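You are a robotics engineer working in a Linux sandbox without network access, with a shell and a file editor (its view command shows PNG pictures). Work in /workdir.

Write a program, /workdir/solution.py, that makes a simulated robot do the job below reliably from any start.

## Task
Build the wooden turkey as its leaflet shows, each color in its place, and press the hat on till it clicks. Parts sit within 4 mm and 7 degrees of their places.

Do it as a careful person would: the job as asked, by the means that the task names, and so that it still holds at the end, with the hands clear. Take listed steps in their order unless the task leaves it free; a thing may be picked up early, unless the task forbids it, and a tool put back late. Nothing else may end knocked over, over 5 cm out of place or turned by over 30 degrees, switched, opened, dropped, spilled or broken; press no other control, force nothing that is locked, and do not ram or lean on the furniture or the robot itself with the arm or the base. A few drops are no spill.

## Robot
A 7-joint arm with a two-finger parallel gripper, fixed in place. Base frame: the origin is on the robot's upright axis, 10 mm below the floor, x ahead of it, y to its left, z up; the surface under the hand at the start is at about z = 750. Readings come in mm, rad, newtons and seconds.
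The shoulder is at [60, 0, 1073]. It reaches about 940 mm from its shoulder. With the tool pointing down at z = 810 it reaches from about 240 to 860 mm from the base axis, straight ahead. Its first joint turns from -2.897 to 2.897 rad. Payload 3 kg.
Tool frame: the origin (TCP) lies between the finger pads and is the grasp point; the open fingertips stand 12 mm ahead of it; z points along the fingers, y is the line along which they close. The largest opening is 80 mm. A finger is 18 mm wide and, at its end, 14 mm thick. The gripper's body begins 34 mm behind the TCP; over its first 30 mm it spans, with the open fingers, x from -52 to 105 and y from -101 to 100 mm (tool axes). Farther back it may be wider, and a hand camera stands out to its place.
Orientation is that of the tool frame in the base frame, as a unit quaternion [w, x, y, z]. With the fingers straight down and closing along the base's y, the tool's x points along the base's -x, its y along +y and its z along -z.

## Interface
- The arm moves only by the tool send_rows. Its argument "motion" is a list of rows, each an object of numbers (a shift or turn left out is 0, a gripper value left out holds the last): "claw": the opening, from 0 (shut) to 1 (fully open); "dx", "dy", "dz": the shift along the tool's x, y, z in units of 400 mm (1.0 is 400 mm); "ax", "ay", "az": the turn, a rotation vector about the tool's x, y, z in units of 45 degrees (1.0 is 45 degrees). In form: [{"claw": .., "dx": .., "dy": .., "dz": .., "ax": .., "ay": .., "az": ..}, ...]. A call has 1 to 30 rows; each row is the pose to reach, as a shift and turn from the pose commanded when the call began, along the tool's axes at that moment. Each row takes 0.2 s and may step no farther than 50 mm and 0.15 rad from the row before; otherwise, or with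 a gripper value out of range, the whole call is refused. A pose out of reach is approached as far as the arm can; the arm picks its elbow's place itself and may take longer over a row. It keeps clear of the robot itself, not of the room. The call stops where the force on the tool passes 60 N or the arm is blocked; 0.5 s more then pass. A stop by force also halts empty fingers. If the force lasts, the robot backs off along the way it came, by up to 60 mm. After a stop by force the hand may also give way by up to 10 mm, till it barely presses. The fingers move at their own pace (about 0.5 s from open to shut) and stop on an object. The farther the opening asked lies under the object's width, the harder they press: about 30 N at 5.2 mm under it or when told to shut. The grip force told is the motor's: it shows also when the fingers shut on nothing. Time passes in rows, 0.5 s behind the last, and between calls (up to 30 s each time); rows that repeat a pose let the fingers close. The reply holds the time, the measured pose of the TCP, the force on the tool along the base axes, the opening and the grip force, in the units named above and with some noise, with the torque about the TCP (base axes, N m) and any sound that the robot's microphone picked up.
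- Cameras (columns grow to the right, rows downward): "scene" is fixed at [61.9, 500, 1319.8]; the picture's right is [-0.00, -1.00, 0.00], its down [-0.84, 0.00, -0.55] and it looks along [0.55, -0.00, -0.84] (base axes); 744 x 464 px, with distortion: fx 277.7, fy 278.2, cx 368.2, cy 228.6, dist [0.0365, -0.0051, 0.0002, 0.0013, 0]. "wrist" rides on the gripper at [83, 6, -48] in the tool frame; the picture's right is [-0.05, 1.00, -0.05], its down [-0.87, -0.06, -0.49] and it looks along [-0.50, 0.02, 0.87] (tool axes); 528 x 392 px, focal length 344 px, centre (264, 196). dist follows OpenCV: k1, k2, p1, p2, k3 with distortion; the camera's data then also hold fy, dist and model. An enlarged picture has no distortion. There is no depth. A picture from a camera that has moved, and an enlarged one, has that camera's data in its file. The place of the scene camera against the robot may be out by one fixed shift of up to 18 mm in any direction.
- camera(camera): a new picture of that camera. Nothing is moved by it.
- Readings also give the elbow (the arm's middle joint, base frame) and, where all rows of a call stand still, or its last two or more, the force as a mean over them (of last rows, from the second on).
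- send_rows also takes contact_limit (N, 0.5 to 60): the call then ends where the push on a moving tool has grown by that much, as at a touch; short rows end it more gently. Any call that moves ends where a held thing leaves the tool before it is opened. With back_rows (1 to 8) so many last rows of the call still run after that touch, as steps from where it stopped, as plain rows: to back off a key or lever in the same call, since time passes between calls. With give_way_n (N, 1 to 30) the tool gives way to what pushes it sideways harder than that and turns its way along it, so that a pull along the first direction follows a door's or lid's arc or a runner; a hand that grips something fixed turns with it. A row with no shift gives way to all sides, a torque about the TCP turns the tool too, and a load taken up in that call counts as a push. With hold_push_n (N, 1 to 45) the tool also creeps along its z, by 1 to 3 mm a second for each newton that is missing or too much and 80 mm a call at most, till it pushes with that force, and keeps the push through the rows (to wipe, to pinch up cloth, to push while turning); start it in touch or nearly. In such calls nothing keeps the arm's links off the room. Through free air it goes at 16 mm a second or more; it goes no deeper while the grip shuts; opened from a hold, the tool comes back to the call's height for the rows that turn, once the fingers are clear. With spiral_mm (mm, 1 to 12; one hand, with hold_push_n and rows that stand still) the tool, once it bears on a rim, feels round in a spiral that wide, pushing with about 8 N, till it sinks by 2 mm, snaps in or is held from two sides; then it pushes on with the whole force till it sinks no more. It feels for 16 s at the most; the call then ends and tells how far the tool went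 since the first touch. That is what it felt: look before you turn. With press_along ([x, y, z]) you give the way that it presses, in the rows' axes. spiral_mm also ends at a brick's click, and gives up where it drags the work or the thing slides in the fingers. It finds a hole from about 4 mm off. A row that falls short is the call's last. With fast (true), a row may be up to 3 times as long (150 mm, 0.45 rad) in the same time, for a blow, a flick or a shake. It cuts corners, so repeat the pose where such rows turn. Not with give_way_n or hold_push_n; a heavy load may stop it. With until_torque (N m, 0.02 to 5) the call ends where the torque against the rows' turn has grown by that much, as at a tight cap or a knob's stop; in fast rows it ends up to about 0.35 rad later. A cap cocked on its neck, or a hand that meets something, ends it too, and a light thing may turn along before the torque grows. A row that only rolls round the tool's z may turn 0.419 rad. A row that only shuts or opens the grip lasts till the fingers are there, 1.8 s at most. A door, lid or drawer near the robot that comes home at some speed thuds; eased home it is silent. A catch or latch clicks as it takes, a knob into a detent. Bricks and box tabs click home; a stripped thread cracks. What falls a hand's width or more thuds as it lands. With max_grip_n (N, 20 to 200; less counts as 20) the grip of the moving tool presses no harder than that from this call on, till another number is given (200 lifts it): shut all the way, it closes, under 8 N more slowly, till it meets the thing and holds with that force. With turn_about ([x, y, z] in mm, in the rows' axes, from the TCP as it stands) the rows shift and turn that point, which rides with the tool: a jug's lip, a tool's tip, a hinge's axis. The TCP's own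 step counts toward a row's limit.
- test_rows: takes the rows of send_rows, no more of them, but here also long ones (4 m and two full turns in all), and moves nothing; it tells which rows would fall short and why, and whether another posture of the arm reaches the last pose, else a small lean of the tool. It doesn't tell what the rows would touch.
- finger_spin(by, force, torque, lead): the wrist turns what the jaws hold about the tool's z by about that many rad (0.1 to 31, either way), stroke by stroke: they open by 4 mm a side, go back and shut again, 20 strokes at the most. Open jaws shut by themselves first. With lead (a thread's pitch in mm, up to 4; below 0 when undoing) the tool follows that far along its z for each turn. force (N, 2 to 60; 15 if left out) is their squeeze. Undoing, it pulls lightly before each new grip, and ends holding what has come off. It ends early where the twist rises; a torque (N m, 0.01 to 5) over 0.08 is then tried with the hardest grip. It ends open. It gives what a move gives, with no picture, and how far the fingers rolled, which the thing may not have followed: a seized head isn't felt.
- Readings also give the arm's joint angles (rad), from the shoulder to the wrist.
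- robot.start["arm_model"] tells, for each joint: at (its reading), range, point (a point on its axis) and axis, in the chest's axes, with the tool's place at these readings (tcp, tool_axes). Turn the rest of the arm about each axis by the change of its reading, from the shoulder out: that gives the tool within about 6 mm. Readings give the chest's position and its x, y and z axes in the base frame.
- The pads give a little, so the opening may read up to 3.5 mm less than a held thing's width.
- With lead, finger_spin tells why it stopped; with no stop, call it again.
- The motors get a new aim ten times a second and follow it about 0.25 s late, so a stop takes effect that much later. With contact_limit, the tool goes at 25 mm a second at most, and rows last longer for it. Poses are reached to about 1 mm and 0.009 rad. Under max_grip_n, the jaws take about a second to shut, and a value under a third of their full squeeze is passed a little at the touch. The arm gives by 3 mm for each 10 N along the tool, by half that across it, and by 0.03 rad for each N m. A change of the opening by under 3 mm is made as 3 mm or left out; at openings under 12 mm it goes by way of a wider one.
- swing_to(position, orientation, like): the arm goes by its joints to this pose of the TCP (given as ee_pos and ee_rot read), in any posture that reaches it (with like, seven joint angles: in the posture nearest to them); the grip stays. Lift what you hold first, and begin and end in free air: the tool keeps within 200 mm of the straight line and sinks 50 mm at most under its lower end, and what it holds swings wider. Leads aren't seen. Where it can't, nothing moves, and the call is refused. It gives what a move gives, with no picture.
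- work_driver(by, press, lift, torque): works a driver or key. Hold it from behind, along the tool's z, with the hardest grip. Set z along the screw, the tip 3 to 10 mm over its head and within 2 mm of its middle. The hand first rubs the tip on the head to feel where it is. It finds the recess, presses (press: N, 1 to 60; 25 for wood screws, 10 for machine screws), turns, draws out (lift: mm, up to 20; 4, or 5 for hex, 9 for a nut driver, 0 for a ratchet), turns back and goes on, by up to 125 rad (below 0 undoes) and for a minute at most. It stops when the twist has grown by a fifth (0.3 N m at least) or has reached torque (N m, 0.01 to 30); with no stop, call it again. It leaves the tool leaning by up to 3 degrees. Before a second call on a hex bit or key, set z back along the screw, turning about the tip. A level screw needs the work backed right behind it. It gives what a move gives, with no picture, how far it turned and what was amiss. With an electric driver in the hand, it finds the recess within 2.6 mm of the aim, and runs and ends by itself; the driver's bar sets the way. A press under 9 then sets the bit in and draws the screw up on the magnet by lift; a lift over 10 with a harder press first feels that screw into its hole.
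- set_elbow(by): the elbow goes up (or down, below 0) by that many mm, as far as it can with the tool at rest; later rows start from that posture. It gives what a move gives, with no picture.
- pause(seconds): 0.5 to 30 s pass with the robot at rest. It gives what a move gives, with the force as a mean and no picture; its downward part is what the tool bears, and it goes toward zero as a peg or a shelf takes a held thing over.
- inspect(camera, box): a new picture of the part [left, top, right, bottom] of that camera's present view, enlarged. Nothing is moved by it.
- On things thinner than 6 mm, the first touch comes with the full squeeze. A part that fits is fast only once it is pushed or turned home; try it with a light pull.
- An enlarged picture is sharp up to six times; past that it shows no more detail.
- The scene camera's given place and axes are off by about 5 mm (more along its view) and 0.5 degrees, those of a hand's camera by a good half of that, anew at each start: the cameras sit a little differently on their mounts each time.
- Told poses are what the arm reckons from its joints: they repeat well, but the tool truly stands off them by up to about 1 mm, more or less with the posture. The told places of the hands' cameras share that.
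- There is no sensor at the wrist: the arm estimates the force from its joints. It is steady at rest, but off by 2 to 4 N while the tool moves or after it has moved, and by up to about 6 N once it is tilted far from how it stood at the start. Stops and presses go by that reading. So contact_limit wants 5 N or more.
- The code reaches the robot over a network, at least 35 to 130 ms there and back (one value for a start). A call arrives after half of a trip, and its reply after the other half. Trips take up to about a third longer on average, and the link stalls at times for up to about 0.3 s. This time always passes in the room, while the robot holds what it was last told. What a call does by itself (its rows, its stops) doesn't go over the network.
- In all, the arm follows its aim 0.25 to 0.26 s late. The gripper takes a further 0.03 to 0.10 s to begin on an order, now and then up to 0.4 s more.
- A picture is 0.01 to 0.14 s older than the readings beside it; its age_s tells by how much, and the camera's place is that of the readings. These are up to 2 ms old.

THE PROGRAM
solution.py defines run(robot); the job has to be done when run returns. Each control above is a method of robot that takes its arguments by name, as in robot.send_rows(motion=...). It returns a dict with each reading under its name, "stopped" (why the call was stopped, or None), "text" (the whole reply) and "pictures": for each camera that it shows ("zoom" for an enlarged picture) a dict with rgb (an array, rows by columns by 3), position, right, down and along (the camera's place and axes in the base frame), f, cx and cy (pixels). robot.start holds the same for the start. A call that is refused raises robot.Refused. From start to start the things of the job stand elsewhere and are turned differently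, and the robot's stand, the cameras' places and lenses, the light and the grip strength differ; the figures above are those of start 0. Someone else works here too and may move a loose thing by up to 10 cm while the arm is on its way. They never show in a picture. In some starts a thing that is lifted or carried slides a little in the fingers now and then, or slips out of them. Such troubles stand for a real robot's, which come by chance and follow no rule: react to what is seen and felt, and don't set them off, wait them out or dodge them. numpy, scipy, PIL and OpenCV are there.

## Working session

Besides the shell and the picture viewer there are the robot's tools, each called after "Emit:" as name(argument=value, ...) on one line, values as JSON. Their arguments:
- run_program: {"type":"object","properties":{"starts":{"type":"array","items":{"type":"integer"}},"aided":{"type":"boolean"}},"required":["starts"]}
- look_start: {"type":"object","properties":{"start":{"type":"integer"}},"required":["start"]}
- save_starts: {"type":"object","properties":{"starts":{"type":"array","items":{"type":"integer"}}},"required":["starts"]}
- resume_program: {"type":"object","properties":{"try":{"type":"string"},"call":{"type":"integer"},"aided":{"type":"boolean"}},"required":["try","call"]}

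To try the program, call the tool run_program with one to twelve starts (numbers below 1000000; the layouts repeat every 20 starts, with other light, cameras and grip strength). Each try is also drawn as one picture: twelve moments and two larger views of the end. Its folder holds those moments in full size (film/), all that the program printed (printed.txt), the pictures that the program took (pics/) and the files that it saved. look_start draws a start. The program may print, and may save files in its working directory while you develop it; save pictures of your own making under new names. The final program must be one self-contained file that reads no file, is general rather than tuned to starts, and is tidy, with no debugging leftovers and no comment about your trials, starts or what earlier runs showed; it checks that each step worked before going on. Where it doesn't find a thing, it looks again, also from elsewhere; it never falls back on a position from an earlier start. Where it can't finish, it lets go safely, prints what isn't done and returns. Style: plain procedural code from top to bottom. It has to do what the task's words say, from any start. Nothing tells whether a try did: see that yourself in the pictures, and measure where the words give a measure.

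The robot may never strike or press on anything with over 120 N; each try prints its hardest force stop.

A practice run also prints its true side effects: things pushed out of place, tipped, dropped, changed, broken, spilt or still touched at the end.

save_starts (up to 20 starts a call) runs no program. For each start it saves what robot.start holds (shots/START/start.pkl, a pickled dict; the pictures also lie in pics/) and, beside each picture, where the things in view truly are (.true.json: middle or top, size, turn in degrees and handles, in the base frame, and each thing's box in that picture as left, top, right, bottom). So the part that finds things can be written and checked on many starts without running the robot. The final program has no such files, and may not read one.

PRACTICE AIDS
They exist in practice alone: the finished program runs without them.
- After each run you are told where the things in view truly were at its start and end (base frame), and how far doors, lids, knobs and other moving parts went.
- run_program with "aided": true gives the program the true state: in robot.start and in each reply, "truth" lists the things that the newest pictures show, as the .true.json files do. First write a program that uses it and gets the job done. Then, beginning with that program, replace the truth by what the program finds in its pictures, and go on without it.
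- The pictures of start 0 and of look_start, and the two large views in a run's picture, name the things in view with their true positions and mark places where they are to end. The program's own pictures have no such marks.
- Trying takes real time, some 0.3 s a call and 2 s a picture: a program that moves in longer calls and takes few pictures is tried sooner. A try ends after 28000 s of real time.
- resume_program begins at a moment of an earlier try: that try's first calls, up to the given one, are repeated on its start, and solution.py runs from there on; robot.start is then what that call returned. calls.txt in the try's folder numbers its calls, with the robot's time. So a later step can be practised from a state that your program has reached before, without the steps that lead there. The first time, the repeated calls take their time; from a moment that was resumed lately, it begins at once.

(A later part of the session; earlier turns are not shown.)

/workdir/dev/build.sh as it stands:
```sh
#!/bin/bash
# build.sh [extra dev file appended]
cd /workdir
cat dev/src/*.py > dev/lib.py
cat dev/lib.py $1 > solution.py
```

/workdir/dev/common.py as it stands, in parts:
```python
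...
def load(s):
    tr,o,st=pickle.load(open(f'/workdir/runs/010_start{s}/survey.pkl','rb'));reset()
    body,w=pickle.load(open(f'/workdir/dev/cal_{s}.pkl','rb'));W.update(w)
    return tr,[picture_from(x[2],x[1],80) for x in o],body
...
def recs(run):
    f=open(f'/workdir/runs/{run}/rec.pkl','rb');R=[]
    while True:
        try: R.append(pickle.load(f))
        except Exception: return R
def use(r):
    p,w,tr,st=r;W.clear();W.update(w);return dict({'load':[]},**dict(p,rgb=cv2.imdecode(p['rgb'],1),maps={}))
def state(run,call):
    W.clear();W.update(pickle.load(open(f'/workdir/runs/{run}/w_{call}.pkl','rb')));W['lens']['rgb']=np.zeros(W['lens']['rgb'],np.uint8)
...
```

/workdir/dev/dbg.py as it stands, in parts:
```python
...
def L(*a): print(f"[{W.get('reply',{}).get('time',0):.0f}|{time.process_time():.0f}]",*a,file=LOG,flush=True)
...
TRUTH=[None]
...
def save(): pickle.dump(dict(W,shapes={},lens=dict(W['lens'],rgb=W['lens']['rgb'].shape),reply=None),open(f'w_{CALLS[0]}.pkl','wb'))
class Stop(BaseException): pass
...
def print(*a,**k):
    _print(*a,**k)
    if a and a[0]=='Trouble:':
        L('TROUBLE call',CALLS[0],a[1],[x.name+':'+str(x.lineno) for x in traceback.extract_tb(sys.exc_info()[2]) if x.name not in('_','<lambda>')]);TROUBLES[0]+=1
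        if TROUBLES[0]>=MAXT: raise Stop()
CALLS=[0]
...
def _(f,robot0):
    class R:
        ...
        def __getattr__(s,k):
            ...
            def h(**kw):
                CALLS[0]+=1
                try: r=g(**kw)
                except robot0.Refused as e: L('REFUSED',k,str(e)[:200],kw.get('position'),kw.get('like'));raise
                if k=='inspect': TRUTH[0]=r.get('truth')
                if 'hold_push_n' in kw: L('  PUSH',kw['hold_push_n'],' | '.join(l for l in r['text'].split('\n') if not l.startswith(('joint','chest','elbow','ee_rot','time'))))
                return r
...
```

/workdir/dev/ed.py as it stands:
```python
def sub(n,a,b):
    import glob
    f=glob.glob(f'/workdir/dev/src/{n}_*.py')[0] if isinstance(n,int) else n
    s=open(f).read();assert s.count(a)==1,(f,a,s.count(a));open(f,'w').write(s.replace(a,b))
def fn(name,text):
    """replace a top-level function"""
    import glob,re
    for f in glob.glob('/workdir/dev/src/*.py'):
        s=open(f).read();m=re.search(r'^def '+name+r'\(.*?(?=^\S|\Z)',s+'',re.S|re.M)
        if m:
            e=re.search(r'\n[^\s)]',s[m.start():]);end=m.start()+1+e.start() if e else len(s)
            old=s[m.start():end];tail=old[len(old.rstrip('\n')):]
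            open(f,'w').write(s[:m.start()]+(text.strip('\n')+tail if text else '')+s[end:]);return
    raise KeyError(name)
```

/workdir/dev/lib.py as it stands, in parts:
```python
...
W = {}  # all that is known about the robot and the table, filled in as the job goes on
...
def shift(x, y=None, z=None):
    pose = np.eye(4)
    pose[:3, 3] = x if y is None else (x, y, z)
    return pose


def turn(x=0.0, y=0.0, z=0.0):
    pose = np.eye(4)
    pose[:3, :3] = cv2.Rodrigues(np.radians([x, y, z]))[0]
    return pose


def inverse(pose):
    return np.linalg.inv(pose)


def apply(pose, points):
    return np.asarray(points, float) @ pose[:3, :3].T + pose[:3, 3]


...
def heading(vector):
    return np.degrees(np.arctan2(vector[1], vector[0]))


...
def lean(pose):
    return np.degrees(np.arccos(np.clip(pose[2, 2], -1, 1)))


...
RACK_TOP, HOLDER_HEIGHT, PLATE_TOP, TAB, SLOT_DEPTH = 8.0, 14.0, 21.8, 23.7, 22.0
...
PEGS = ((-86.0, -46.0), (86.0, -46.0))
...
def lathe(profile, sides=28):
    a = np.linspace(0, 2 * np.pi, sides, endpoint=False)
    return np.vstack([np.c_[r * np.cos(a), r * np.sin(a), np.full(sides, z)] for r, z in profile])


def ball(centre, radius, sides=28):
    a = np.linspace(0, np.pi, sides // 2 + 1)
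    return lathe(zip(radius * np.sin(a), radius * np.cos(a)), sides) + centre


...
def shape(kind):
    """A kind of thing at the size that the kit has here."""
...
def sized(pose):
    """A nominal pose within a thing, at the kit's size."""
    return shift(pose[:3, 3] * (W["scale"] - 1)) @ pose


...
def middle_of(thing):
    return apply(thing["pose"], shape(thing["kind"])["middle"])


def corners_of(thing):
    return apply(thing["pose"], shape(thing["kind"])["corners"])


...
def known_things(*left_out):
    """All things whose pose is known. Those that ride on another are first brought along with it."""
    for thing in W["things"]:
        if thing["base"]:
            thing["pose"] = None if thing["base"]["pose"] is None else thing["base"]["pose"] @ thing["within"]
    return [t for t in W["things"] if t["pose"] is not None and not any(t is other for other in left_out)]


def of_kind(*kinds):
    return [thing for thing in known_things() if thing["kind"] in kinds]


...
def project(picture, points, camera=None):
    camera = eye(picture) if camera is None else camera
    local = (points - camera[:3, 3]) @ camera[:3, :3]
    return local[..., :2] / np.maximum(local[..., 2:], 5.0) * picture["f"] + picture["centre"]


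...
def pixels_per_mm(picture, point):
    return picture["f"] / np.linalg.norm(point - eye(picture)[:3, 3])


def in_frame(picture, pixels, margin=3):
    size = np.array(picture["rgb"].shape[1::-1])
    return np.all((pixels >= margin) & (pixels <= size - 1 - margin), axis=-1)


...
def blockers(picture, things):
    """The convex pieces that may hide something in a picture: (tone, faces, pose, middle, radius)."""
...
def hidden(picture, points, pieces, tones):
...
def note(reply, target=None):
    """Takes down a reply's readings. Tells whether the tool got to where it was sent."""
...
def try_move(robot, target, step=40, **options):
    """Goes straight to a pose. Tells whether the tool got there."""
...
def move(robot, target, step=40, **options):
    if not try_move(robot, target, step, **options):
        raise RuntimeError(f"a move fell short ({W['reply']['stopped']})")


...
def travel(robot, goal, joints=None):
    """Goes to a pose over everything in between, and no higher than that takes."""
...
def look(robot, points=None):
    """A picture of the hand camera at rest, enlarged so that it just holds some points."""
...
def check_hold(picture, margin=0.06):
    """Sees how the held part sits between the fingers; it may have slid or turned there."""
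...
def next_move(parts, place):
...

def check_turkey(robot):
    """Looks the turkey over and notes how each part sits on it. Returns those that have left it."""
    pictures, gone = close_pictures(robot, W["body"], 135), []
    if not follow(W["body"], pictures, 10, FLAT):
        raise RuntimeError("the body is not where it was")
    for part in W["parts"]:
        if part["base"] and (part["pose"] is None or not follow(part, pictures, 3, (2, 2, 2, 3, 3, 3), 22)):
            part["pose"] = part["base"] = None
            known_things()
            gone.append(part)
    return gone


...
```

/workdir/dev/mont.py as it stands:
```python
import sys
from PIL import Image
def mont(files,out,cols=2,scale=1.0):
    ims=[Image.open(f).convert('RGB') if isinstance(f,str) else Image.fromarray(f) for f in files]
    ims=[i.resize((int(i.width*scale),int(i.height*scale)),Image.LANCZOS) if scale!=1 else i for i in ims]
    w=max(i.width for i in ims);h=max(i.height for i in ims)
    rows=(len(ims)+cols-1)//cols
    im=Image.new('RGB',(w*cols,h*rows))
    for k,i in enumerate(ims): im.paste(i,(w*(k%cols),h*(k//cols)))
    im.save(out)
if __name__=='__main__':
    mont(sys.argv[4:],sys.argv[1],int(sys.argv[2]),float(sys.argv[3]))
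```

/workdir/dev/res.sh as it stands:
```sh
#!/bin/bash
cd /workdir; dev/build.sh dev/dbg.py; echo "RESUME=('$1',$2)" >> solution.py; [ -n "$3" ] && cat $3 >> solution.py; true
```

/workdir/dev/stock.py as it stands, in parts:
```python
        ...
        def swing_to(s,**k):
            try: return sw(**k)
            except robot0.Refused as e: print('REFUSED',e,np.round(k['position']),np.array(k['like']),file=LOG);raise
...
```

View /workdir/view/s.png

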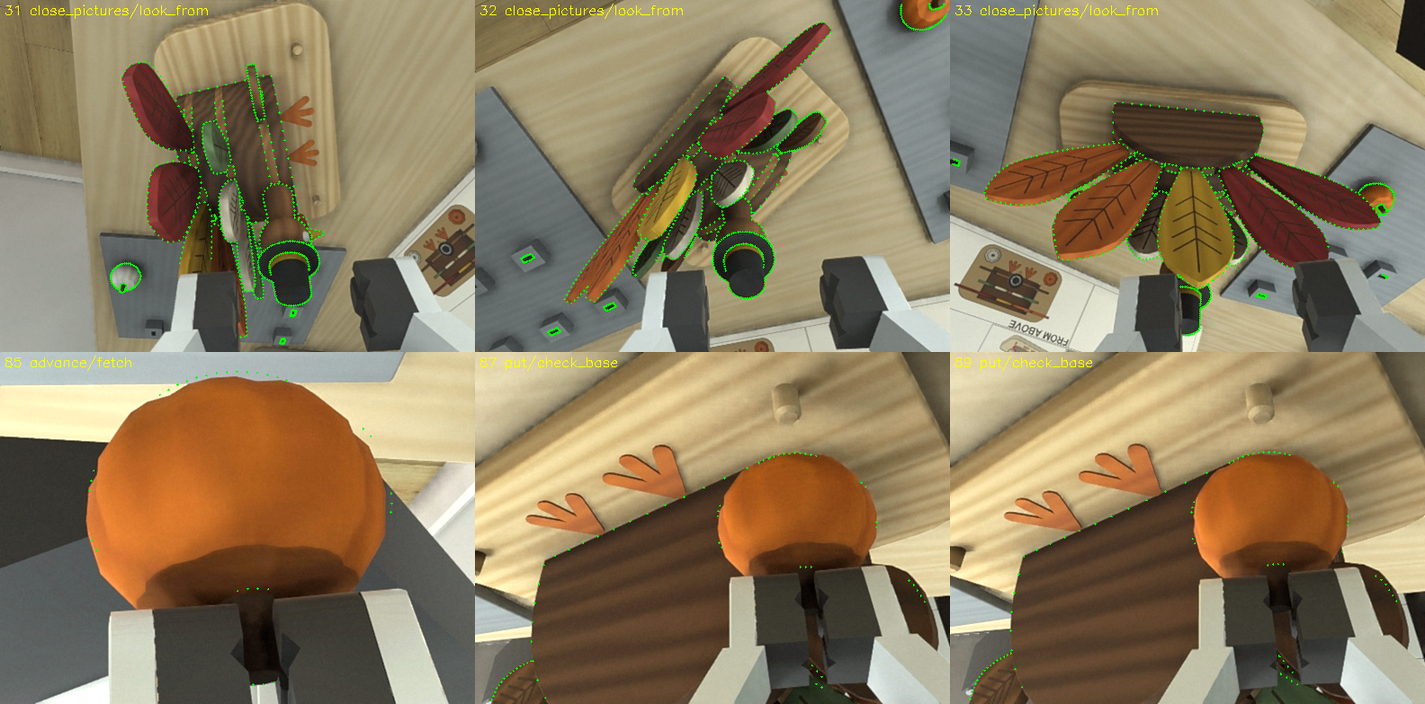

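```bash
cd /workdir && cat > dev/t1.py <<'E'
from common import *
ims=[]
for run,ns in (('016_start54',[31,32,71,72,77,78,86,87,89]),('015_start56',None),('015_start57',None),('015_start53',None)):
    R=recs(run)
    if ns is None: ns=[i for i,r in enumerate(R) if 'check_turkey' in r[3]][:6]
    for n in ns:
        p=use(R[n]);use(R[min(n+3,len(R)-1)]) if 'check_turkey' in R[n][3] else 0
        for g,(x,y) in zip(W['pegs'],PEGS):
            pose=W['body']['pose']@sized(shift(x,y,PLATE_TOP))
            c=project(p,apply(pose,(0,0,5)))
            if not in_frame(p,c): continue
            if hidden(p,apply(pose,[(0,0,8)]),blockers(p,[t for t in known_things() if t['kind']!='peg']),np.array(['x']))[0]: continue
            k=5/pixels_per_mm(p,pose[:3,3])
            M=np.array([[k,0,80-k*c[0]],[0,k,80-k*c[1]]]);im=cv2.warpAffine(p['rgb'],M,(160,160),flags=cv2.INTER_CUBIC)
            im=np.clip((im-im.mean())*1.8+130,0,255).astype(np.uint8)
            for q in project(p,apply(pose,lathe(((3.7,0),(3.7,11)),10)*W['scale'])): cv2.circle(im,tuple(np.int32(((q-c)*k+80)*16)),10,(0,255,0),-1,shift=4)
            cv2.putText(im,f"{run[-2:]} {n} {x:.0f}",(2,12),0,.4,(255,0,0),1);ims.append(im)
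print(len(ims));mont(ims[:40],'view/s.png',8,1.1)
E
python3 dev/t1.py
```

```text
45
```

View /workdir/view/s.png

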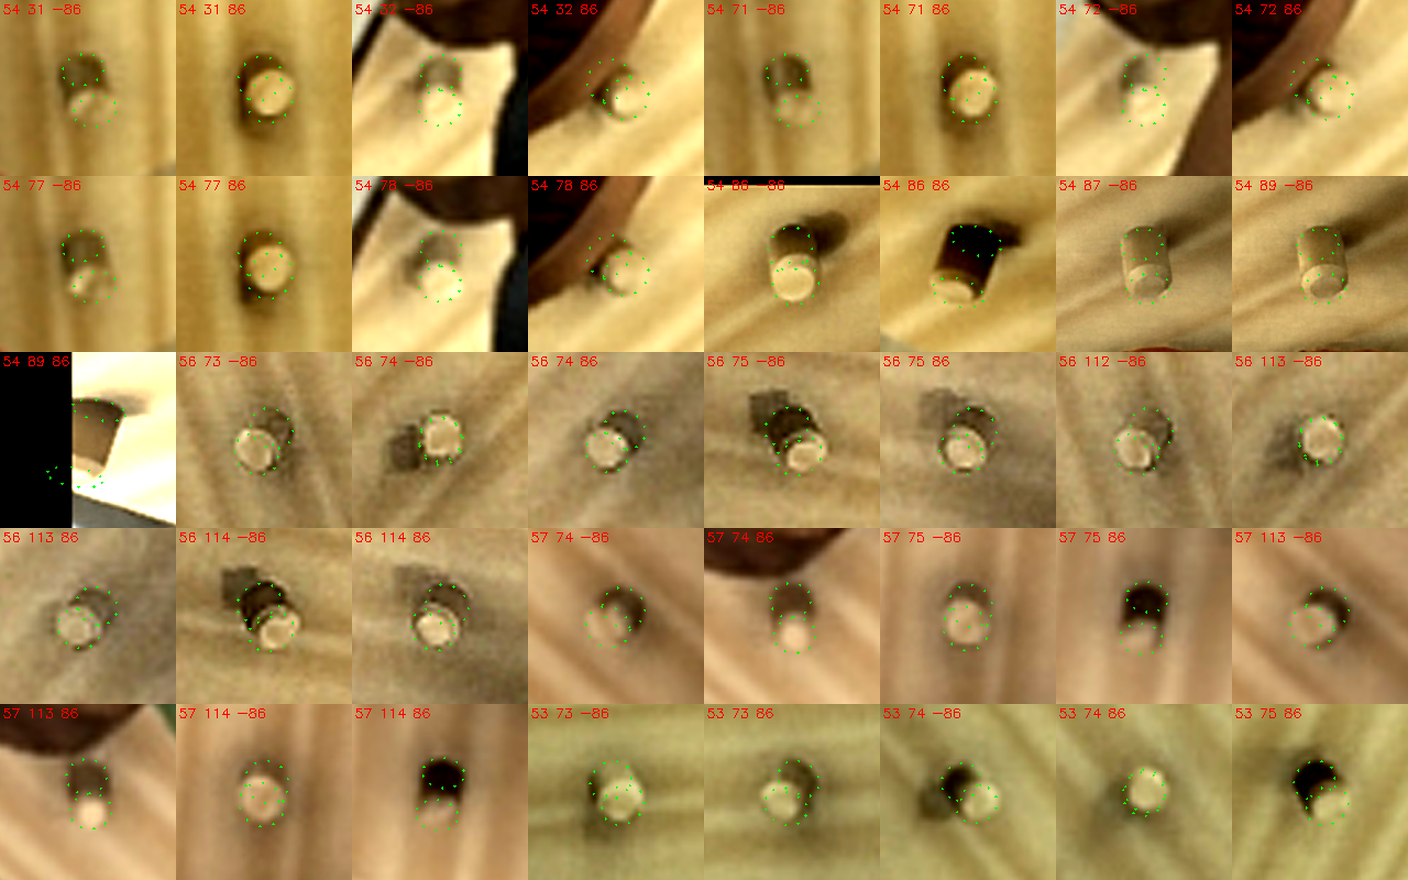

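```bash
cd /workdir && cat > dev/t1.py <<'E'
from common import *
R=recs('016_start54')
for n in range(82,96):
    p=use(R[n]);tr=R[n][2]
    if n==82: print(tr[0], W['scale'])
    for t in tr:
        if 'pumpkin' in t['name'] or 'body' in t['name']:
            kind='pumpkin' if 'pumpkin' in t['name'] else 'body'
            c=np.array(t['centre']);m=min(of_kind(kind),key=lambda x:np.linalg.norm(middle_of(x)-c))
            print(n,{k:v for k,v in t.items() if k not in('box','handles')},middle_of(m).round(1),m['pose'][:3,3].round(1),round(lean(m['pose']),1))
    print('   tool',W['tool'][:3,3],W['opening'],[g['pose'][:3,3].round(1) for g in W['pegs']])
E
python3 dev/t1.py | cut -c1-260
```

```text
{'name': 'turkey body', 'centre': [414.0, 250.0, 798.0], 'size': [239.0, 149.0, 102.0], 'yaw': 162.0, 'tilt': 0, 'foot_top_z': [747.0, 849.0]} 0.992321393465638
82 {'name': 'turkey body', 'centre': [414.0, 250.0, 798.0], 'size': [239.0, 149.0, 102.0], 'yaw': 162.0, 'tilt': 0, 'foot_top_z': [747.0, 849.0]} [414.2 251.2 798.7] [414.1 251.2 748.1] 0.1
82 {'name': 'orange pumpkin', 'centre': [206.0, 347.0, 773.0], 'size': [40.0, 40.0, 36.0], 'yaw': 45.0, 'tilt': 0, 'foot_top_z': [755.0, 791.0]} [206.2 346.8 773. ] [206.  346.9 755.3] 0.7
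82 {'name': 'white pumpkin', 'centre': [503.0, -11.0, 773.0], 'size': [40.0, 40.0, 36.0], 'yaw': 11.0, 'tilt': 0, 'foot_top_z': [755.0, 791.0]} [503.1 -10.9 774. ] [502.7 -11.1 756.3] 1.5
   tool [210.9 295.7 896.6] 43.2 [array([506.3, 267.4, 768.8]), array([349.5, 318.9, 769.2])]
83 {'name': 'turkey body', 'centre': [414.0, 250.0, 798.0], 'size': [239.0, 149.0, 102.0], 'yaw': 162.0, 'tilt': 0, 'foot_top_z': [747.0, 849.0]} [414.2 251.2 798.7] [414.1 251.2 748.1] 0.1
83 {'name': 'orange pumpkin', 'centre': [206.0, 347.0, 773.0], 'size': [40.0, 40.0, 36.0], 'yaw': 45.0, 'tilt': 0, 'foot_top_z': [755.0, 791.0]} [206.  346.7 773.7] [206.  346.7 755.9] 0.2
83 {'name': 'white pumpkin', 'centre': [503.0, -11.0, 773.0], 'size': [40.0, 40.0, 36.0], 'yaw': 11.0, 'tilt': 0, 'foot_top_z': [755.0, 791.0]} [503.1 -10.9 774. ] [502.7 -11.1 756.3] 1.5
   tool [214.5 362.7 855.7] 14.2 [array([506.3, 267.4, 768.8]), array([349.5, 318.9, 769.2])]
84 {'name': 'turkey body', 'centre': [414.0, 250.0, 798.0], 'size': [239.0, 149.0, 102.0], 'yaw': 162.0, 'tilt': 0, 'foot_top_z': [747.0, 849.0]} [414.2 251.2 798.7] [414.1 251.2 748.1] 0.1
84 {'name': 'orange pumpkin', 'centre': [206.0, 347.0, 773.0], 'size': [40.0, 40.0, 36.0], 'yaw': 45.0, 'tilt': 0, 'foot_top_z': [755.0, 791.0]} [206.6 347.7 774.3] [206.7 347.9 756.6] 0.6
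84 {'name': 'white pumpkin', 'centre': [503.0, -11.0, 773.0], 'size': [40.0, 40.0, 36.0], 'yaw': 11.0, 'tilt': 0, 'foot_top_z': [755.0, 791.0]} [503.1 -10.9 774. ] [502.7 -11.1 756.3] 1.5
   tool [212.3 357.5 829.1] 14.2 [array([506.3, 267.4, 768.8]), array([349.5, 318.9, 769.2])]
85 {'name': 'turkey body', 'centre': [414.0, 250.0, 798.0], 'size': [239.0, 149.0, 102.0], 'yaw': 162.0, 'tilt': 0, 'foot_top_z': [747.0, 849.0]} [414.2 251.2 798.7] [414.1 251.2 748.1] 0.1
85 {'name': 'orange pumpkin', 'centre': [206.0, 347.0, 833.0], 'size': [40.0, 40.0, 36.0], 'yaw': 44.0, 'tilt': 1, 'foot_top_z': [815.0, 852.0]} [207.3 348.4 834.3] [207.2 348.4 816.6] 0.2
85 {'name': 'white pumpkin', 'centre': [503.0, -11.0, 773.0], 'size': [40.0, 40.0, 36.0], 'yaw': 11.0, 'tilt': 0, 'foot_top_z': [755.0, 791.0]} [503.1 -10.9 774. ] [502.7 -11.1 756.3] 1.5
   tool [208.8 350.6 858. ] 4.3 [array([506.3, 267.4, 768.8]), array([349.5, 318.9, 769.2])]
86 {'name': 'turkey body', 'centre': [414.0, 250.0, 798.0], 'size': [239.0, 149.0, 102.0], 'yaw': 162.0, 'tilt': 0, 'foot_top_z': [747.0, 849.0]} [414.2 251.2 798.7] [414.1 251.2 748.1] 0.1
86 {'name': 'orange pumpkin', 'centre': [506.0, 267.0, 895.0], 'size': [40.0, 40.0, 36.0], 'yaw': 25.0, 'tilt': 1, 'foot_top_z': [877.0, 914.0]} [506.7 267.8 896.2] [506.7 267.8 878.5] 0.1
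86 {'name': 'white pumpkin', 'centre': [503.0, -11.0, 773.0], 'size': [40.0, 40.0, 36.0], 'yaw': 11.0, 'tilt': 0, 'foot_top_z': [755.0, 791.0]} [503.1 -10.9 774. ] [502.7 -11.1 756.3] 1.5
   tool [509.1 269.4 920. ] 3.8 [array([506.3, 267.4, 768.8]), array([349.5, 318.9, 769.2])]
87 {'name': 'turkey body', 'centre': [414.0, 250.0, 798.0], 'size': [239.0, 149.0, 102.0], 'yaw': 162.0, 'tilt': 0, 'foot_top_z': [747.0, 849.0]} [414.1 251.  798.7] [414.  251.  748.1] 0.1
87 {'name': 'orange pumpkin', 'centre': [506.0, 266.0, 818.0], 'size': [40.0, 40.0, 36.0], 'yaw': 25.0, 'tilt': 1, 'foot_top_z': [799.0, 836.0]} [506.6 267.2 819. ] [506.6 267.3 801.3] 0.2
87 {'name': 'white pumpkin', 'centre': [503.0, -11.0, 773.0], 'size': [40.0, 40.0, 36.0], 'yaw': 11.0, 'tilt': 0, 'foot_top_z': [755.0, 791.0]} [503.1 -10.9 774. ] [502.7 -11.1 756.3] 1.5
   tool [509.  269.  842.5] 3.8 [array([506.3, 267. , 768.8]), array([349.5, 318.9, 769.2])]
88 {'name': 'turkey body', 'centre': [413.0, 251.0, 798.0], 'size': [239.0, 149.0, 102.0], 'yaw': 162.0, 'tilt': 0, 'foot_top_z': [747.0, 849.0]} [414.1 251.  798.8] [414.  251.  748.2] 0.2
88 {'name': 'orange pumpkin', 'centre': [506.0, 266.0, 816.0], 'size': [40.0, 40.0, 36.0], 'yaw': 34.0, 'tilt': 2, 'foot_top_z': [797.0, 835.0]} [506.7 266.8 818.4] [506.6 266.8 800.7] 0.2
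88 {'name': 'white pumpkin', 'centre': [503.0, -11.0, 773.0], 'size': [40.0, 40.0, 36.0], 'yaw': 11.0, 'tilt': 0, 'foot_top_z': [755.0, 791.0]} [503.1 -10.9 774. ] [502.7 -11.1 756.3] 1.5
   tool [509.1 268.5 841.9] 4.9 [array([506.3, 267. , 768.9]), array([349.5, 318.9, 769.3])]
89 {'name': 'turkey body', 'centre': [413.0, 251.0, 798.0], 'size': [239.0, 149.0, 102.0], 'yaw': 162.0, 'tilt': 0, 'foot_top_z': [747.0, 849.0]} [413.  251.6 798.8] [412.8 251.6 748.2] 0.2
89 {'name': 'orange pumpkin', 'centre': [504.0, 267.0, 817.0], 'size': [40.0, 40.0, 36.0], 'yaw': 34.0, 'tilt': 1, 'foot_top_z': [799.0, 835.0]} [505.2 268.4 818.5] [505.3 268.4 800.8] 0.2
89 {'name': 'white pumpkin', 'centre': [503.0, -11.0, 773.0], 'size': [40.0, 40.0, 36.0], 'yaw': 11.0, 'tilt': 0, 'foot_top_z': [755.0, 791.0]} [503.1 -10.9 774. ] [502.7 -11.1 756.3] 1.5
   tool [507.5 270.3 842.8] 4.9 [array([505. , 268.3, 768.9]), array([347.8, 318.9, 769.3])]
90 {'name': 'turkey body', 'centre': [413.0, 251.0, 798.0], 'size': [239.0, 149.0, 102.0], 'yaw': 162.0, 'tilt': 0, 'foot_top_z': [747.0, 849.0]} [413.2 251.7 799. ] [413.  251.7 748.4] 0.2
90 {'name': 'orange pumpkin', 'centre': [509.0, 269.0, 787.0], 'size': [40.0, 40.0, 36.0], 'yaw': 35.0, 'tilt': 0, 'foot_top_z': [769.0, 805.0]} [505.3 268.4 786.8] [505.2 268.4 769.1] 0.2
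90 {'name': 'white pumpkin', 'centre': [503.0, -11.0, 773.0], 'size': [40.0, 40.0, 36.0], 'yaw': 11.0, 'tilt': 0, 'foot_top_z': [755.0, 791.0]} [503.1 -10.9 774. ] [502.7 -11.1 756.3] 1.5
   tool [497.6  25.9 878.3] 14.8 [array([505.2, 268.4, 769.1]), array([348. , 319. , 769.5])]
91 {'name': 'turkey body', 'centre': [413.0, 251.0, 798.0], 'size': [239.0, 149.0, 102.0], 'yaw': 162.0, 'tilt': 0, 'foot_top_z': [747.0, 849.0]} [413.2 251.7 799. ] [413.  251.7 748.4] 0.2
91 {'name': 'orange pumpkin', 'centre': [509.0, 269.0, 787.0], 'size': [40.0, 40.0, 36.0], 'yaw': 35.0, 'tilt': 0, 'foot_top_z': [769.0, 805.0]} [505.3 268.4 786.8] [505.2 268.4 769.1] 0.2
91 {'name': 'white pumpkin', 'centre': [503.0, -11.0, 773.0], 'size': [40.0, 40.0, 36.0], 'yaw': 11.0, 'tilt': 0, 'foot_top_z': [755.0, 791.0]} [503.1 -10.9 774. ] [502.7 -11.1 756.3] 1.5
   tool [500.2   4.5 883.2] 14.8 [array([505.2, 268.4, 769.1]), array([348. , 319. , 769.5])]
92 {'name': 'turkey body', 'centre': [413.0, 251.0, 798.0], 'size': [239.0, 149.0, 102.0], 'yaw': 162.0, 'tilt': 0, 'foot_top_z': [747.0, 849.0]} [413.2 251.7 799. ] [413.  251.7 748.4] 0.2
92 {'name': 'orange pumpkin', 'centre': [509.0, 269.0, 787.0], 'size': [40.0, 40.0, 36.0], 'yaw': 35.0, 'tilt': 0, 'foot_top_z': [769.0, 805.0]} [505.3 268.4 786.8] [505.2 268.4 769.1] 0.2
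92 {'name': 'white pumpkin', 'centre': [503.0, -11.0, 773.0], 'size': [40.0, 40.0, 36.0], 'yaw': 11.0, 'tilt': 0, 'foot_top_z': [755.0, 791.0]} [503.1 -10.9 774. ] [502.7 -11.1 756.3] 1.5
   tool [471.1 -28.3 877.7] 14.8 [array([505.2, 268.4, 769.1]), array([348. , 319. , 769.5])]
93 {'name': 'turkey body', 'centre': [413.0, 251.0, 798.0], 'size': [239.0, 149.0, 102.0], 'yaw': 162.0, 'tilt': 0, 'foot_top_z': [747.0, 849.0]} [413.2 251.7 799. ] [413.  251.7 748.4] 0.2
93 {'name': 'orange pumpkin', 'centre': [509.0, 269.0, 787.0], 'size': [40.0, 40.0, 36.0], 'yaw': 35.0, 'tilt': 0, 'foot_top_z': [769.0, 805.0]} [505.3 268.4 786.8] [505.2 268.4 769.1] 0.2
93 {'name': 'white pumpkin', 'centre': [503.0, -11.0, 773.0], 'size': [40.0, 40.0, 36.0], 'yaw': 11.0, 'tilt': 0, 'foot_top_z': [755.0, 791.0]} [503.3 -10.7 773.8] [503.3 -10.8 756.1] 0.3
   tool [522.   -9.7 855.8] 14.8 [array([505.2, 268.4, 769.1]), array([348. , 319. , 769.5])]
94 {'name': 'turkey body', 'centre': [413.0, 251.0, 798.0], 'size': [239.0, 149.0, 102.0], 'yaw': 162.0, 'tilt': 0, 'foot_top_z': [747.0, 849.0]} [413.2 251.7 799. ] [413.  251.7 748.4] 0.2
94 {'name': 'orange pumpkin', 'centre': [509.0, 269.0, 787.0], 'size': [40.0, 40.0, 36.0], 'yaw': 35.0, 'tilt': 0, 'foot_top_z': [769.0, 805.0]} [505.3 268.4 786.8] [505.2 268.4 769.1] 0.2
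94 {'name': 'white pumpkin', 'centre': [503.0, -11.0, 773.0], 'size': [40.0, 40.0, 36.0], 'yaw': 11.0, 'tilt': 0, 'foot_top_z': [755.0, 791.0]} [504.2 -10.7 774.6] [504.3 -10.7 756.9] 0.3
   tool [515.3 -10.8 829.7] 14.8 [array([505.2, 268.4, 769.1]), array([348. , 319. , 769.5])]
95 {'name': 'turkey body', 'centre': [413.0, 251.0, 798.0], 'size': [239.0, 149.0, 102.0], 'yaw': 162.0, 'tilt': 0, 'foot_top_z': [747.0, 849.0]} [413.2 251.7 799. ] [413.  251.7 748.4] 0.2
95 {'name': 'orange pumpkin', 'centre': [509.0, 269.0, 787.0], 'size': [40.0, 40.0, 36.0], 'yaw': 35.0, 'tilt': 0, 'foot_top_z': [769.0, 805.0]} [505.3 268.4 786.8] [505.2 268.4 769.1] 0.2
95 {'name': 'white pumpkin', 'centre': [503.0, -11.0, 833.0], 'size': [40.0, 40.0, 36.0], 'yaw': 11.0, 'tilt': 1, 'foot_top_z': [815.0, 851.0]} [504.1 -10.9 833.8] [504.  -11.  816.1] 0.3
   tool [507.1 -11.2 857.8] 3.8 [array([505.2, 268.4, 769.1]), array([348. , 319. , 769.5])]
```

```bash
cd /workdir && ls runs/016_start54 runs/016_start54/film; grep -n "PUSH" runs/016_start54/log.txt | cut -c1-600; python3 - <<'E'
import json,glob
for s in range(20):
    for f in glob.glob(f'/workdir/shots/{s}/pics/*scene*.true.json'):
        d=json.load(open(f));d=d if isinstance(d,list) else d.get('things',d)
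        print(s,[(t['name'],t['tilt']) for t in d if t.get('tilt',0)>5 and 'leaflet' not in t['name']])
E
```

```text
runs/016_start54:
calls.txt
film
film.png
log.txt
pics
printed.txt
rec.pkl
solution.py
w0.pkl
w_530.pkl
w_565.pkl
w_578.pkl
w_600.pkl
w_623.pkl
w_647.pkl
w_670.pkl
w_693.pkl
w_749.pkl
w_801.pkl
w_826.pkl
w_851.pkl
w_876.pkl
w_900.pkl

runs/016_start54/film:
00_0s.png
01_42s.png
02_78s.png
03_141s.png
04_208s.png
05_294s.png
06_456s.png
07_631s.png
08_825s.png
09_965s.png
10_1128s.png
11_1271s.png
60:[927|13]   PUSH 44 ee_pos: [418.4, 260.7, 935.6] | wrist_force: [0.0, -0.5, 2.9] | mean force: [-1.82, -1.1, 17.99] | ft_torque: [0.13, 0.14, 0.03] | gripper_width: 21.5 | grasp_force: 53.7 | the tool went since the first touch: [1.7, 1.0, -0.8] | heard: snap | stopped in row 11: it sank and bears again, or is held from two sides; the commanded pose is now the measured one
153:[1199|39]   PUSH 12 ee_pos: [510.8, 272.9, 813.4] | wrist_force: [-0.8, 0.5, 1.4] | mean force: [-1.06, -0.73, 6.91] | ft_torque: [-0.03, 0.08, 0.1] | gripper_width: 4.9 | grasp_force: 53.9 | the tool went since the first touch: [1.9, 3.6, -9.4] | stopped in row 15: it sank and bears again, or is held from two sides; the commanded pose is now the measured one
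160:[1221|39]   PUSH 12 ee_pos: [512.2, 271.7, 813.2] | wrist_force: [0.2, 1.6, 0.3] | mean force: [-0.31, 0.01, 6.77] | ft_torque: [-0.07, 0.13, 0.33] | gripper_width: 4.9 | grasp_force: 54.4 | the tool went since the first touch: [3.5, -0.2, -10.5] | stopped in row 15: it sank and bears again, or is held from two sides; the commanded pose is now the measured one
0 [('turkey head', 83)]
1 [('turkey head', 83)]
2 [('turkey head', 83)]
3 [('turkey head', 83), ('white pumpkin', 62)]
4 [('turkey head', 83)]
5 [('turkey head', 83)]
6 [('turkey head', 93)]
7 [('turkey head', 83)]
8 [('turkey head', 83)]
9 [('turkey head', 83)]
10 [('turkey head', 83), ('turkey hat', 20)]
11 [('turkey head', 83)]
12 [('turkey head', 83)]
13 [('turkey head', 83)]
14 [('turkey head', 83)]
15 [('turkey head', 83)]
16 [('turkey head', 83)]
17 [('turkey head', 83)]
18 [('turkey head', 93)]
19 [('turkey head', 83)]
```

View /workdir/runs/016_start54/film.png

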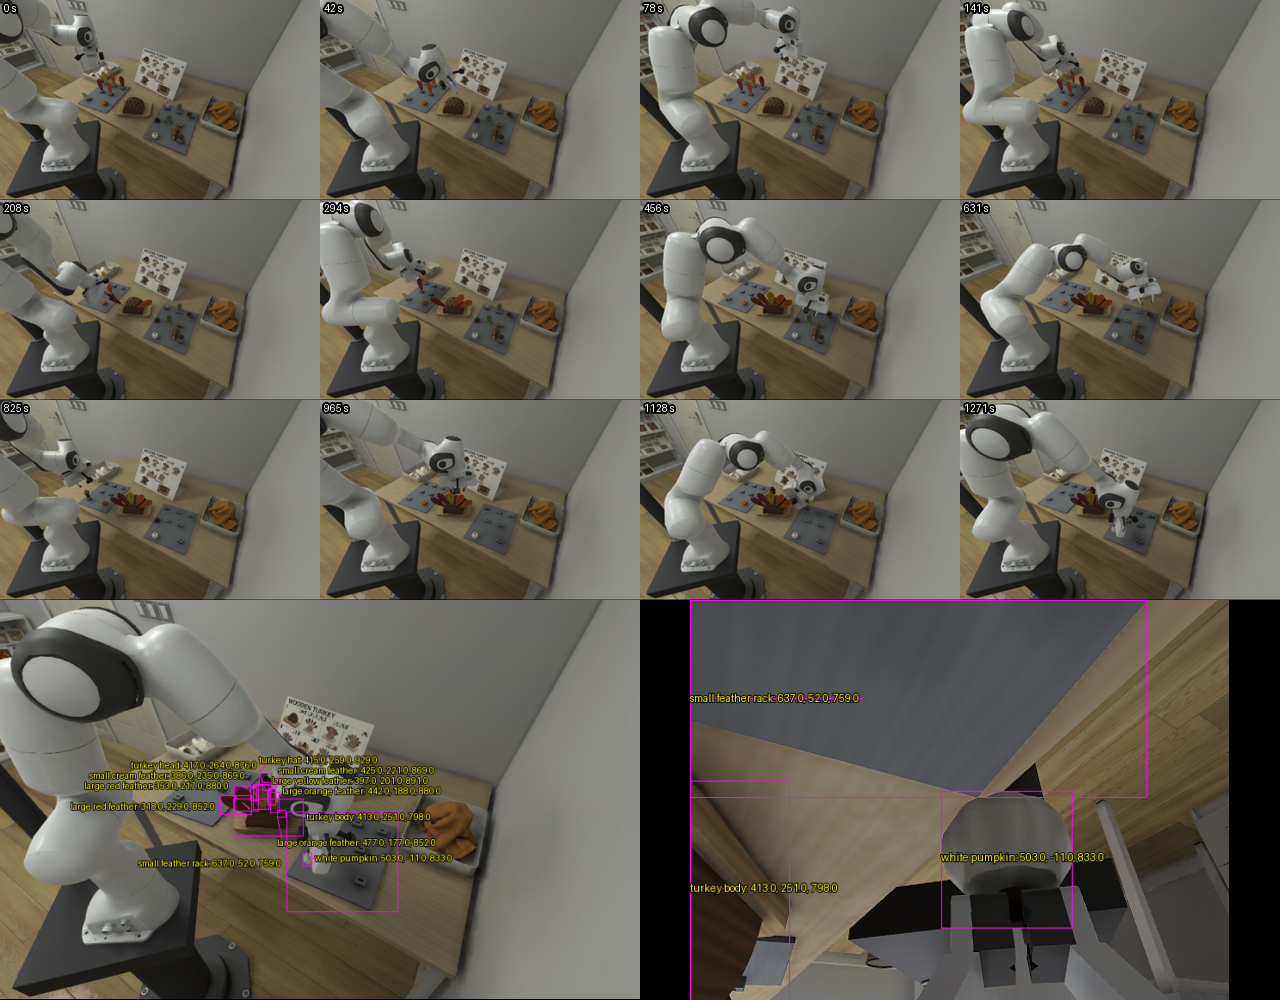

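```bash
cd /workdir && tail -3 runs/016_start54/calls.txt | cut -c1-150; cat > dev/x1.py <<'E'
def build(robot,steps):
    from PIL import Image
    part=W['held'];peg=W['pegs'][0]
    home=W['aim'];q0=W['joints']
    cam=np.array([62,500,1320.])
    sc=robot.camera(camera='scene')['pictures']['scene'];cam=np.array(sc['position']);L('scene',cam)
    k=0
    for tilt in (100,125):
      for roll in (0,90,180,270):
        pos=np.array([330,400,1130.]);b=heading(cam-pos)
        T=shift(pos)@turn(z=b)@turn(y=180-tilt)@turn(z=roll)
        try:
            move(robot,shift(0,0,max(0,1100-W['aim'][2,3]))@W['aim'])
            r=robot.swing_to(position=pos.tolist(),orientation=np.roll(Rotation.from_matrix(T[:3,:3]).as_quat(),1).tolist());note(r,T)
        except robot.Refused: continue
        c=middle_of(part)-cam;u=np.array([c@sc['right'],c@sc['down']])/(c@sc['along'])*sc['f']+(sc['cx'],sc['cy'])
        z=robot.inspect(camera='scene',box=[int(u[0]-50),int(u[1]-35),int(u[0]+50),int(u[1]+35)])['pictures']['zoom']
        Image.fromarray(np.asarray(z['rgb']).astype(np.uint8)).save(f'under{k}.png');k+=1
        if roll>=90: break
    raise Stop()
E
dev/res.sh 016_start54 851 dev/x1.py
```

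```text
896 1269.3 s send_rows
897 1270.4 s pause
898 1270.5 s inspect
```

```bash
cd /workdir && sed -n '845,853p' runs/016_start54/calls.txt; head -2 runs/016_start54/calls.txt; grep REFUSED runs/016_start54/log.txt | cut -c1-300
```

```text
845 1177.3 s send_rows
846 1179.5 s send_rows
847 1180.7 s send_rows
848 1181.8 s pause
849 1181.9 s inspect
850 1183.5 s send_rows
851 1186.0 s swing_to
852 1188.0 s send_rows
853 1189.1 s pause
1 2.2 s swing_to
2 3.3 s pause
[982|16] REFUSED swing_to it found no way there; nothing moved [544.5941916147441, 215.44561377847677, 938.2133119615845] [0.3383622691886719, 0.6445449456326485, -0.13816403181286685, 1.5583328215184609, 0.5209862873602862, 1.8604121549614103, 1.9771275695347925]
[983|16] REFUSED swing_to it found no way there; nothing moved [540.0400309368987, 214.38795644590314, 963.2133119615845] [0.34294131413196804, 0.5959065271137323, -0.14510482706065952, 1.5729901356430447, 0.521200320485482, 1.8914010798232221, 1.991851817360327]
```

```bash
cd /workdir/dev && python3 - <<'E'
from ed import *
sub('/workdir/dev/dbg.py',"except robot0.Refused as e: L(","except robot0.Refused as e: CALLS[0]-=1;L(")
E
cd ..; dev/res.sh 016_start54 851 dev/x1.py
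```

```text
(no output)
```

Emit:
resume_program(try="016_start54", call=849, aided=true)

```text
start 54: the program ran to its end; ended at 1195 s after 16 calls; force stops 0; side effects: turkey orange is still touched; picture: runs/017_start54/film.png
truly, at the start (base frame, mm): turkey body middle [413.0, 251.0, 798.0], turned 161.0 degrees; large orange feather middle [250.0, 448.0, 819.0], turned -36.0 degrees; large orange feather middle [276.0, 558.0, 819.0], turned -36.0 degrees; large yellow feather middle [207.0, 610.0, 819.0], turned -36.0 degrees; large red feather middle [346.0, 507.0, 819.0], turned -36.0 degrees; large red feather middle [179.0, 500.0, 819.0], turned -36.0 degrees; small green feather middle [610.0, 63.0, 799.0], turned 142.0 degrees; small cream feather middle [640.0, 196.0, 799.0], turned 142.0 degrees; small cream feather middle [73.0, 416.0, 799.0], turned 152.0 degrees; small green feather middle [708.0, 142.0, 799.0], turned 142.0 degrees; turkey wing middle [751.0, 74.0, 789.0], turned 160.0 degrees; turkey wing middle [638.0, -75.0, 789.0], turned 142.0 degrees; turkey head middle [629.0, -17.0, 769.0], turned 114.0 degrees; orange pumpkin middle [206.0, 347.0, 773.0], turned 45.0 degrees; white pumpkin middle [503.0, -11.0, 773.0], turned 11.0 degrees; turkey hat middle [545.0, 103.0, 768.0], turned -145.0 degrees
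truly, at the end (base frame, mm): turkey body middle [414.0, 250.0, 798.0], turned 162.0 degrees; large orange feather middle [443.0, 187.0, 880.0], turned -18.0 degrees; large orange feather middle [477.0, 176.0, 852.0], turned -18.0 degrees; large yellow feather middle [397.0, 200.0, 891.0], turned -18.0 degrees; large red feather middle [319.0, 229.0, 852.0], turned -18.0 degrees; large red feather middle [353.0, 217.0, 880.0], turned 162.0 degrees; small cream feather middle [426.0, 221.0, 869.0], turned 162.0 degrees; small cream feather middle [387.0, 234.0, 869.0], turned 162.0 degrees; small green feather middle [458.0, 210.0, 853.0], turned 162.0 degrees; turkey head middle [418.0, 263.0, 876.0], turned 161.0 degrees; orange pumpkin middle [334.0, 375.0, 1134.0], turned 22.0 degrees; white pumpkin middle [503.0, -11.0, 773.0], turned 11.0 degrees; turkey hat middle [416.0, 259.0, 929.0], turned -64.0 degrees; large feather rack middle [207.0, 465.0, 759.0], turned -36.0 degrees; turkey leaflet middle [653.0, 498.0, 880.0], turned -52.0 degrees
ooyrr gccg ow 0.992
```

```bash
cd /workdir && ls runs/017_start54; cat runs/017_start54/log.txt | cut -c1-200; cat > dev/t1.py <<'E'
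from common import *
mont([np.clip(cv2.imread(f)[...,::-1]*1.5,0,255).astype(np.uint8) for f in sorted(glob.glob('runs/017_start54/under*.png'))],'view/s.png',2,.8)
E
python3 dev/t1.py
```

```text
calls.txt
film
film.png
log.txt
pics
printed.txt
rec.pkl
solution.py
under0.png
under1.png
w0.pkl
[1182|0] scene [ 403.7 -484.  1482.3]
[1192|1] REFUSED swing_to it found no way there; nothing moved [330.0, 400.0, 1130.0] None
[1193|1] REFUSED swing_to it found no way there; nothing moved [330.0, 400.0, 1130.0] None
[1194|1] REFUSED swing_to it found no way there; nothing moved [330.0, 400.0, 1130.0] None
[1195|1] REFUSED swing_to it found no way there; nothing moved [330.0, 400.0, 1130.0] None
[1195|1] END
```

View /workdir/view/s.png

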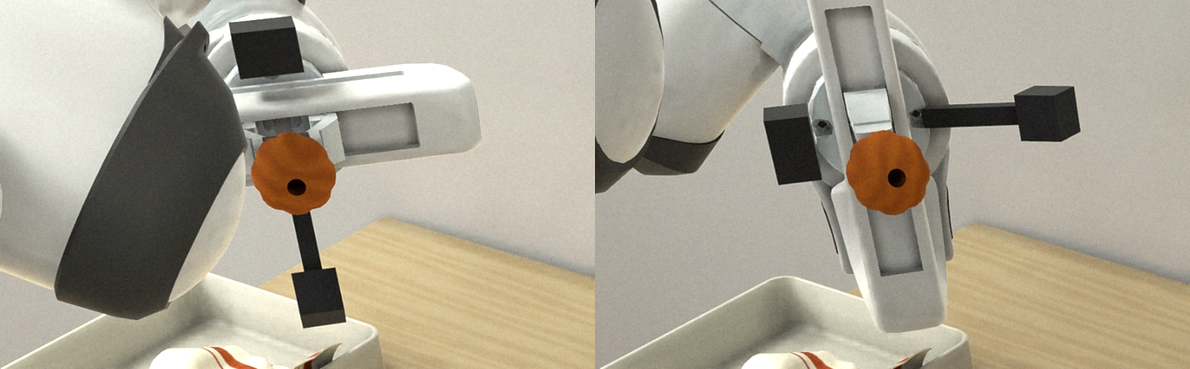

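```bash
cd /workdir && ls runs/017_start54/pics | tail; cat > dev/t1.py <<'E'
from common import *
import json
state('016_start54',851)
print(W['in hand'])
fs=sorted(glob.glob('runs/017_start54/pics/*zoom*.json'))[-2:]
cam=np.array([403.7,-484,1482.3]);pos=np.array([330,400,1130.]);ims=[]
for f,roll in zip(fs,(0,90)):
    d=json.load(open(f));rgb=cv2.imread(f[:-4]+'png')[...,::-1]
    print({k:v for k,v in d.items()})
    T=shift(pos)@turn(z=heading(cam-pos))@turn(y=80)@turn(z=roll);P=T@W['in hand']
    R=np.array([d['right'],d['down'],d['along']])
    def pr(X): 
        l=(apply(P,X)-d['position'])@R.T;return l[:,:2]/l[:,2:]*d['f']+(d['cx']-.5,d['cy']-.5)
    r=rgb.astype(float);m=((r[...,0]>1.6*r[...,2]+15)&(r[...,0]>1.5*r[...,1])).astype(np.uint8)
    n,lab,st,ce=cv2.connectedComponentsWithStats(m);i=1+st[1:,4].argmax();ys,xs=np.nonzero(lab==i)
    h=cv2.convexHull(np.c_[xs,ys].astype(np.int32));M=cv2.moments(h);c=np.array([M['m10'],M['m01']])/M['m00']
    h=cv2.convexHull(pr(shape('pumpkin')['pieces'][0][1]).astype(np.float32));M=cv2.moments(h);c0=np.array([M['m10'],M['m01']])/M['m00']
    k=5;im=cv2.warpAffine(np.clip(r*1.8,0,255).astype(np.uint8),np.array([[k,0,300-k*c[0]],[0,k,300-k*c[1]]]),(600,600),flags=cv2.INTER_CUBIC)
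    for q in np.vstack([h[:,0],pr(lathe(((4.4,0),(12.3,0))))]): cv2.circle(im,tuple(np.int32((q-c0)*k+300)),2,(0,255,0),-1)
    ims.append(im)
mont(ims,'view/s.png',2,1)
E
python3 dev/t1.py
```

```text
906_zoom.json
906_zoom.png
908_scene.json
908_scene.png
911_zoom.json
911_zoom.png
914_zoom.json
914_zoom.png
[[ 0.49  0.84 -0.24  7.14]
 [ 0.87 -0.5   0.01 -0.8 ]
 [-0.11 -0.21 -0.97 41.01]
 [ 0.    0.    0.    1.  ]]
{'position': [403.7, -484.0, 1482.3], 'right': [0.9743, -0.2255, 0.0], 'down': [-0.1467, -0.634, -0.7592], 'along': [0.1712, 0.7397, -0.6508], 'f': 2201.8, 'cx': 1048.1, 'cy': 921.3, 'age_s': 0.094}
{'position': [403.7, -484.0, 1482.3], 'right': [0.9743, -0.2255, 0.0], 'down': [-0.1467, -0.634, -0.7592], 'along': [0.1712, 0.7397, -0.6508], 'f': 2201.8, 'cx': 1041.7, 'cy': 927.7, 'age_s': 0.108}
```

View /workdir/view/s.png

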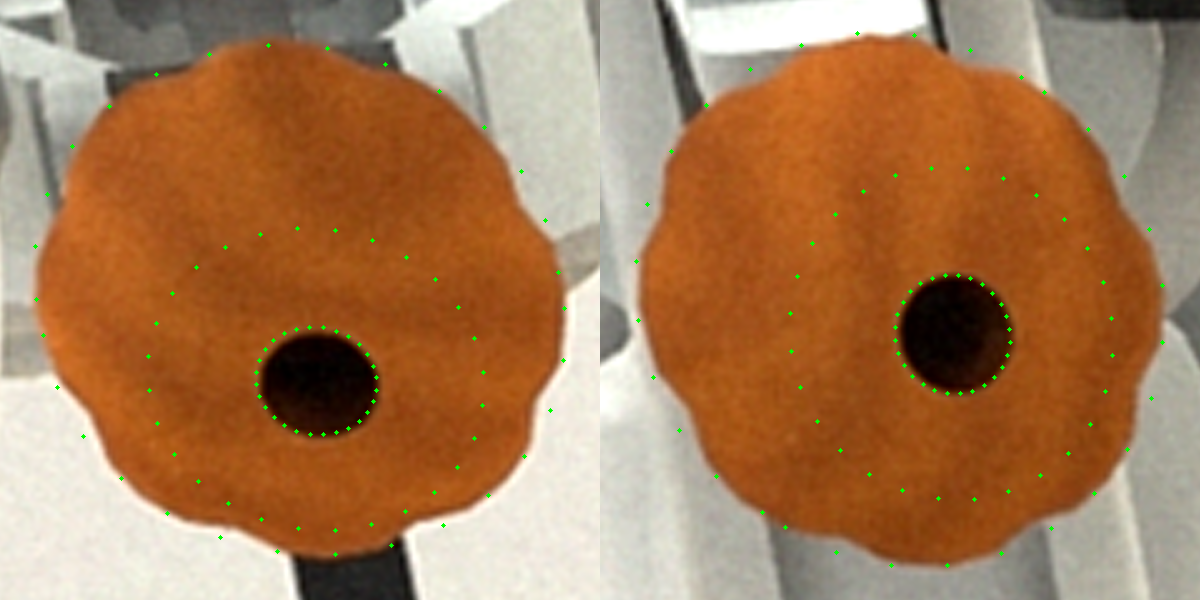

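```bash
cd /workdir && cat > dev/x1.py <<'E'
def build(robot,steps):
    part=W['held'];peg=W['pegs'][0]
    plan=next_move([part],steps[-1][0]);out=np.array([0,0,1.])
    goal=peg['pose']@plan['within'];pics=[]
    over=lambda h,x=0,y=0:shift(x,y,h)@goal@inverse(W['in hand'])
    def tr(tag):
        look(robot,ball(goal[:3,3],40,8));L(tag,'tool',(W['tool']-over(0))[:3,3].round(1),W['force'],[(t['centre'],t['yaw'],t['tilt']) for t in TRUTH[0] if t['name'] in('turkey body','orange pumpkin')],W['opening'])
    travel(robot,over(110),plan['leave joints']);check_hold(look(robot,corners_of(part)));move(robot,over(60),15);move(robot,over(18),5,contact_limit=12)
    L('peg',goal[:3,3])
    for x,y in ((0,0),(1,0),(1,1),(0,1),(-1,1),(-1,0),(0,-1),(2,1),(2,2),(3,1),(4,2)):
        move(robot,over(16,x,y),2);tr('   above')
        try_move(robot,over(3,x,y),1,contact_limit=6);tr((x,y))
        try_move(robot,shift(0,0,16-(W['tool']-over(0))[2,3])@W['aim'],2)
    raise Stop()
E
dev/res.sh 016_start54 851 dev/x1.py
```

```text
(no output)
```

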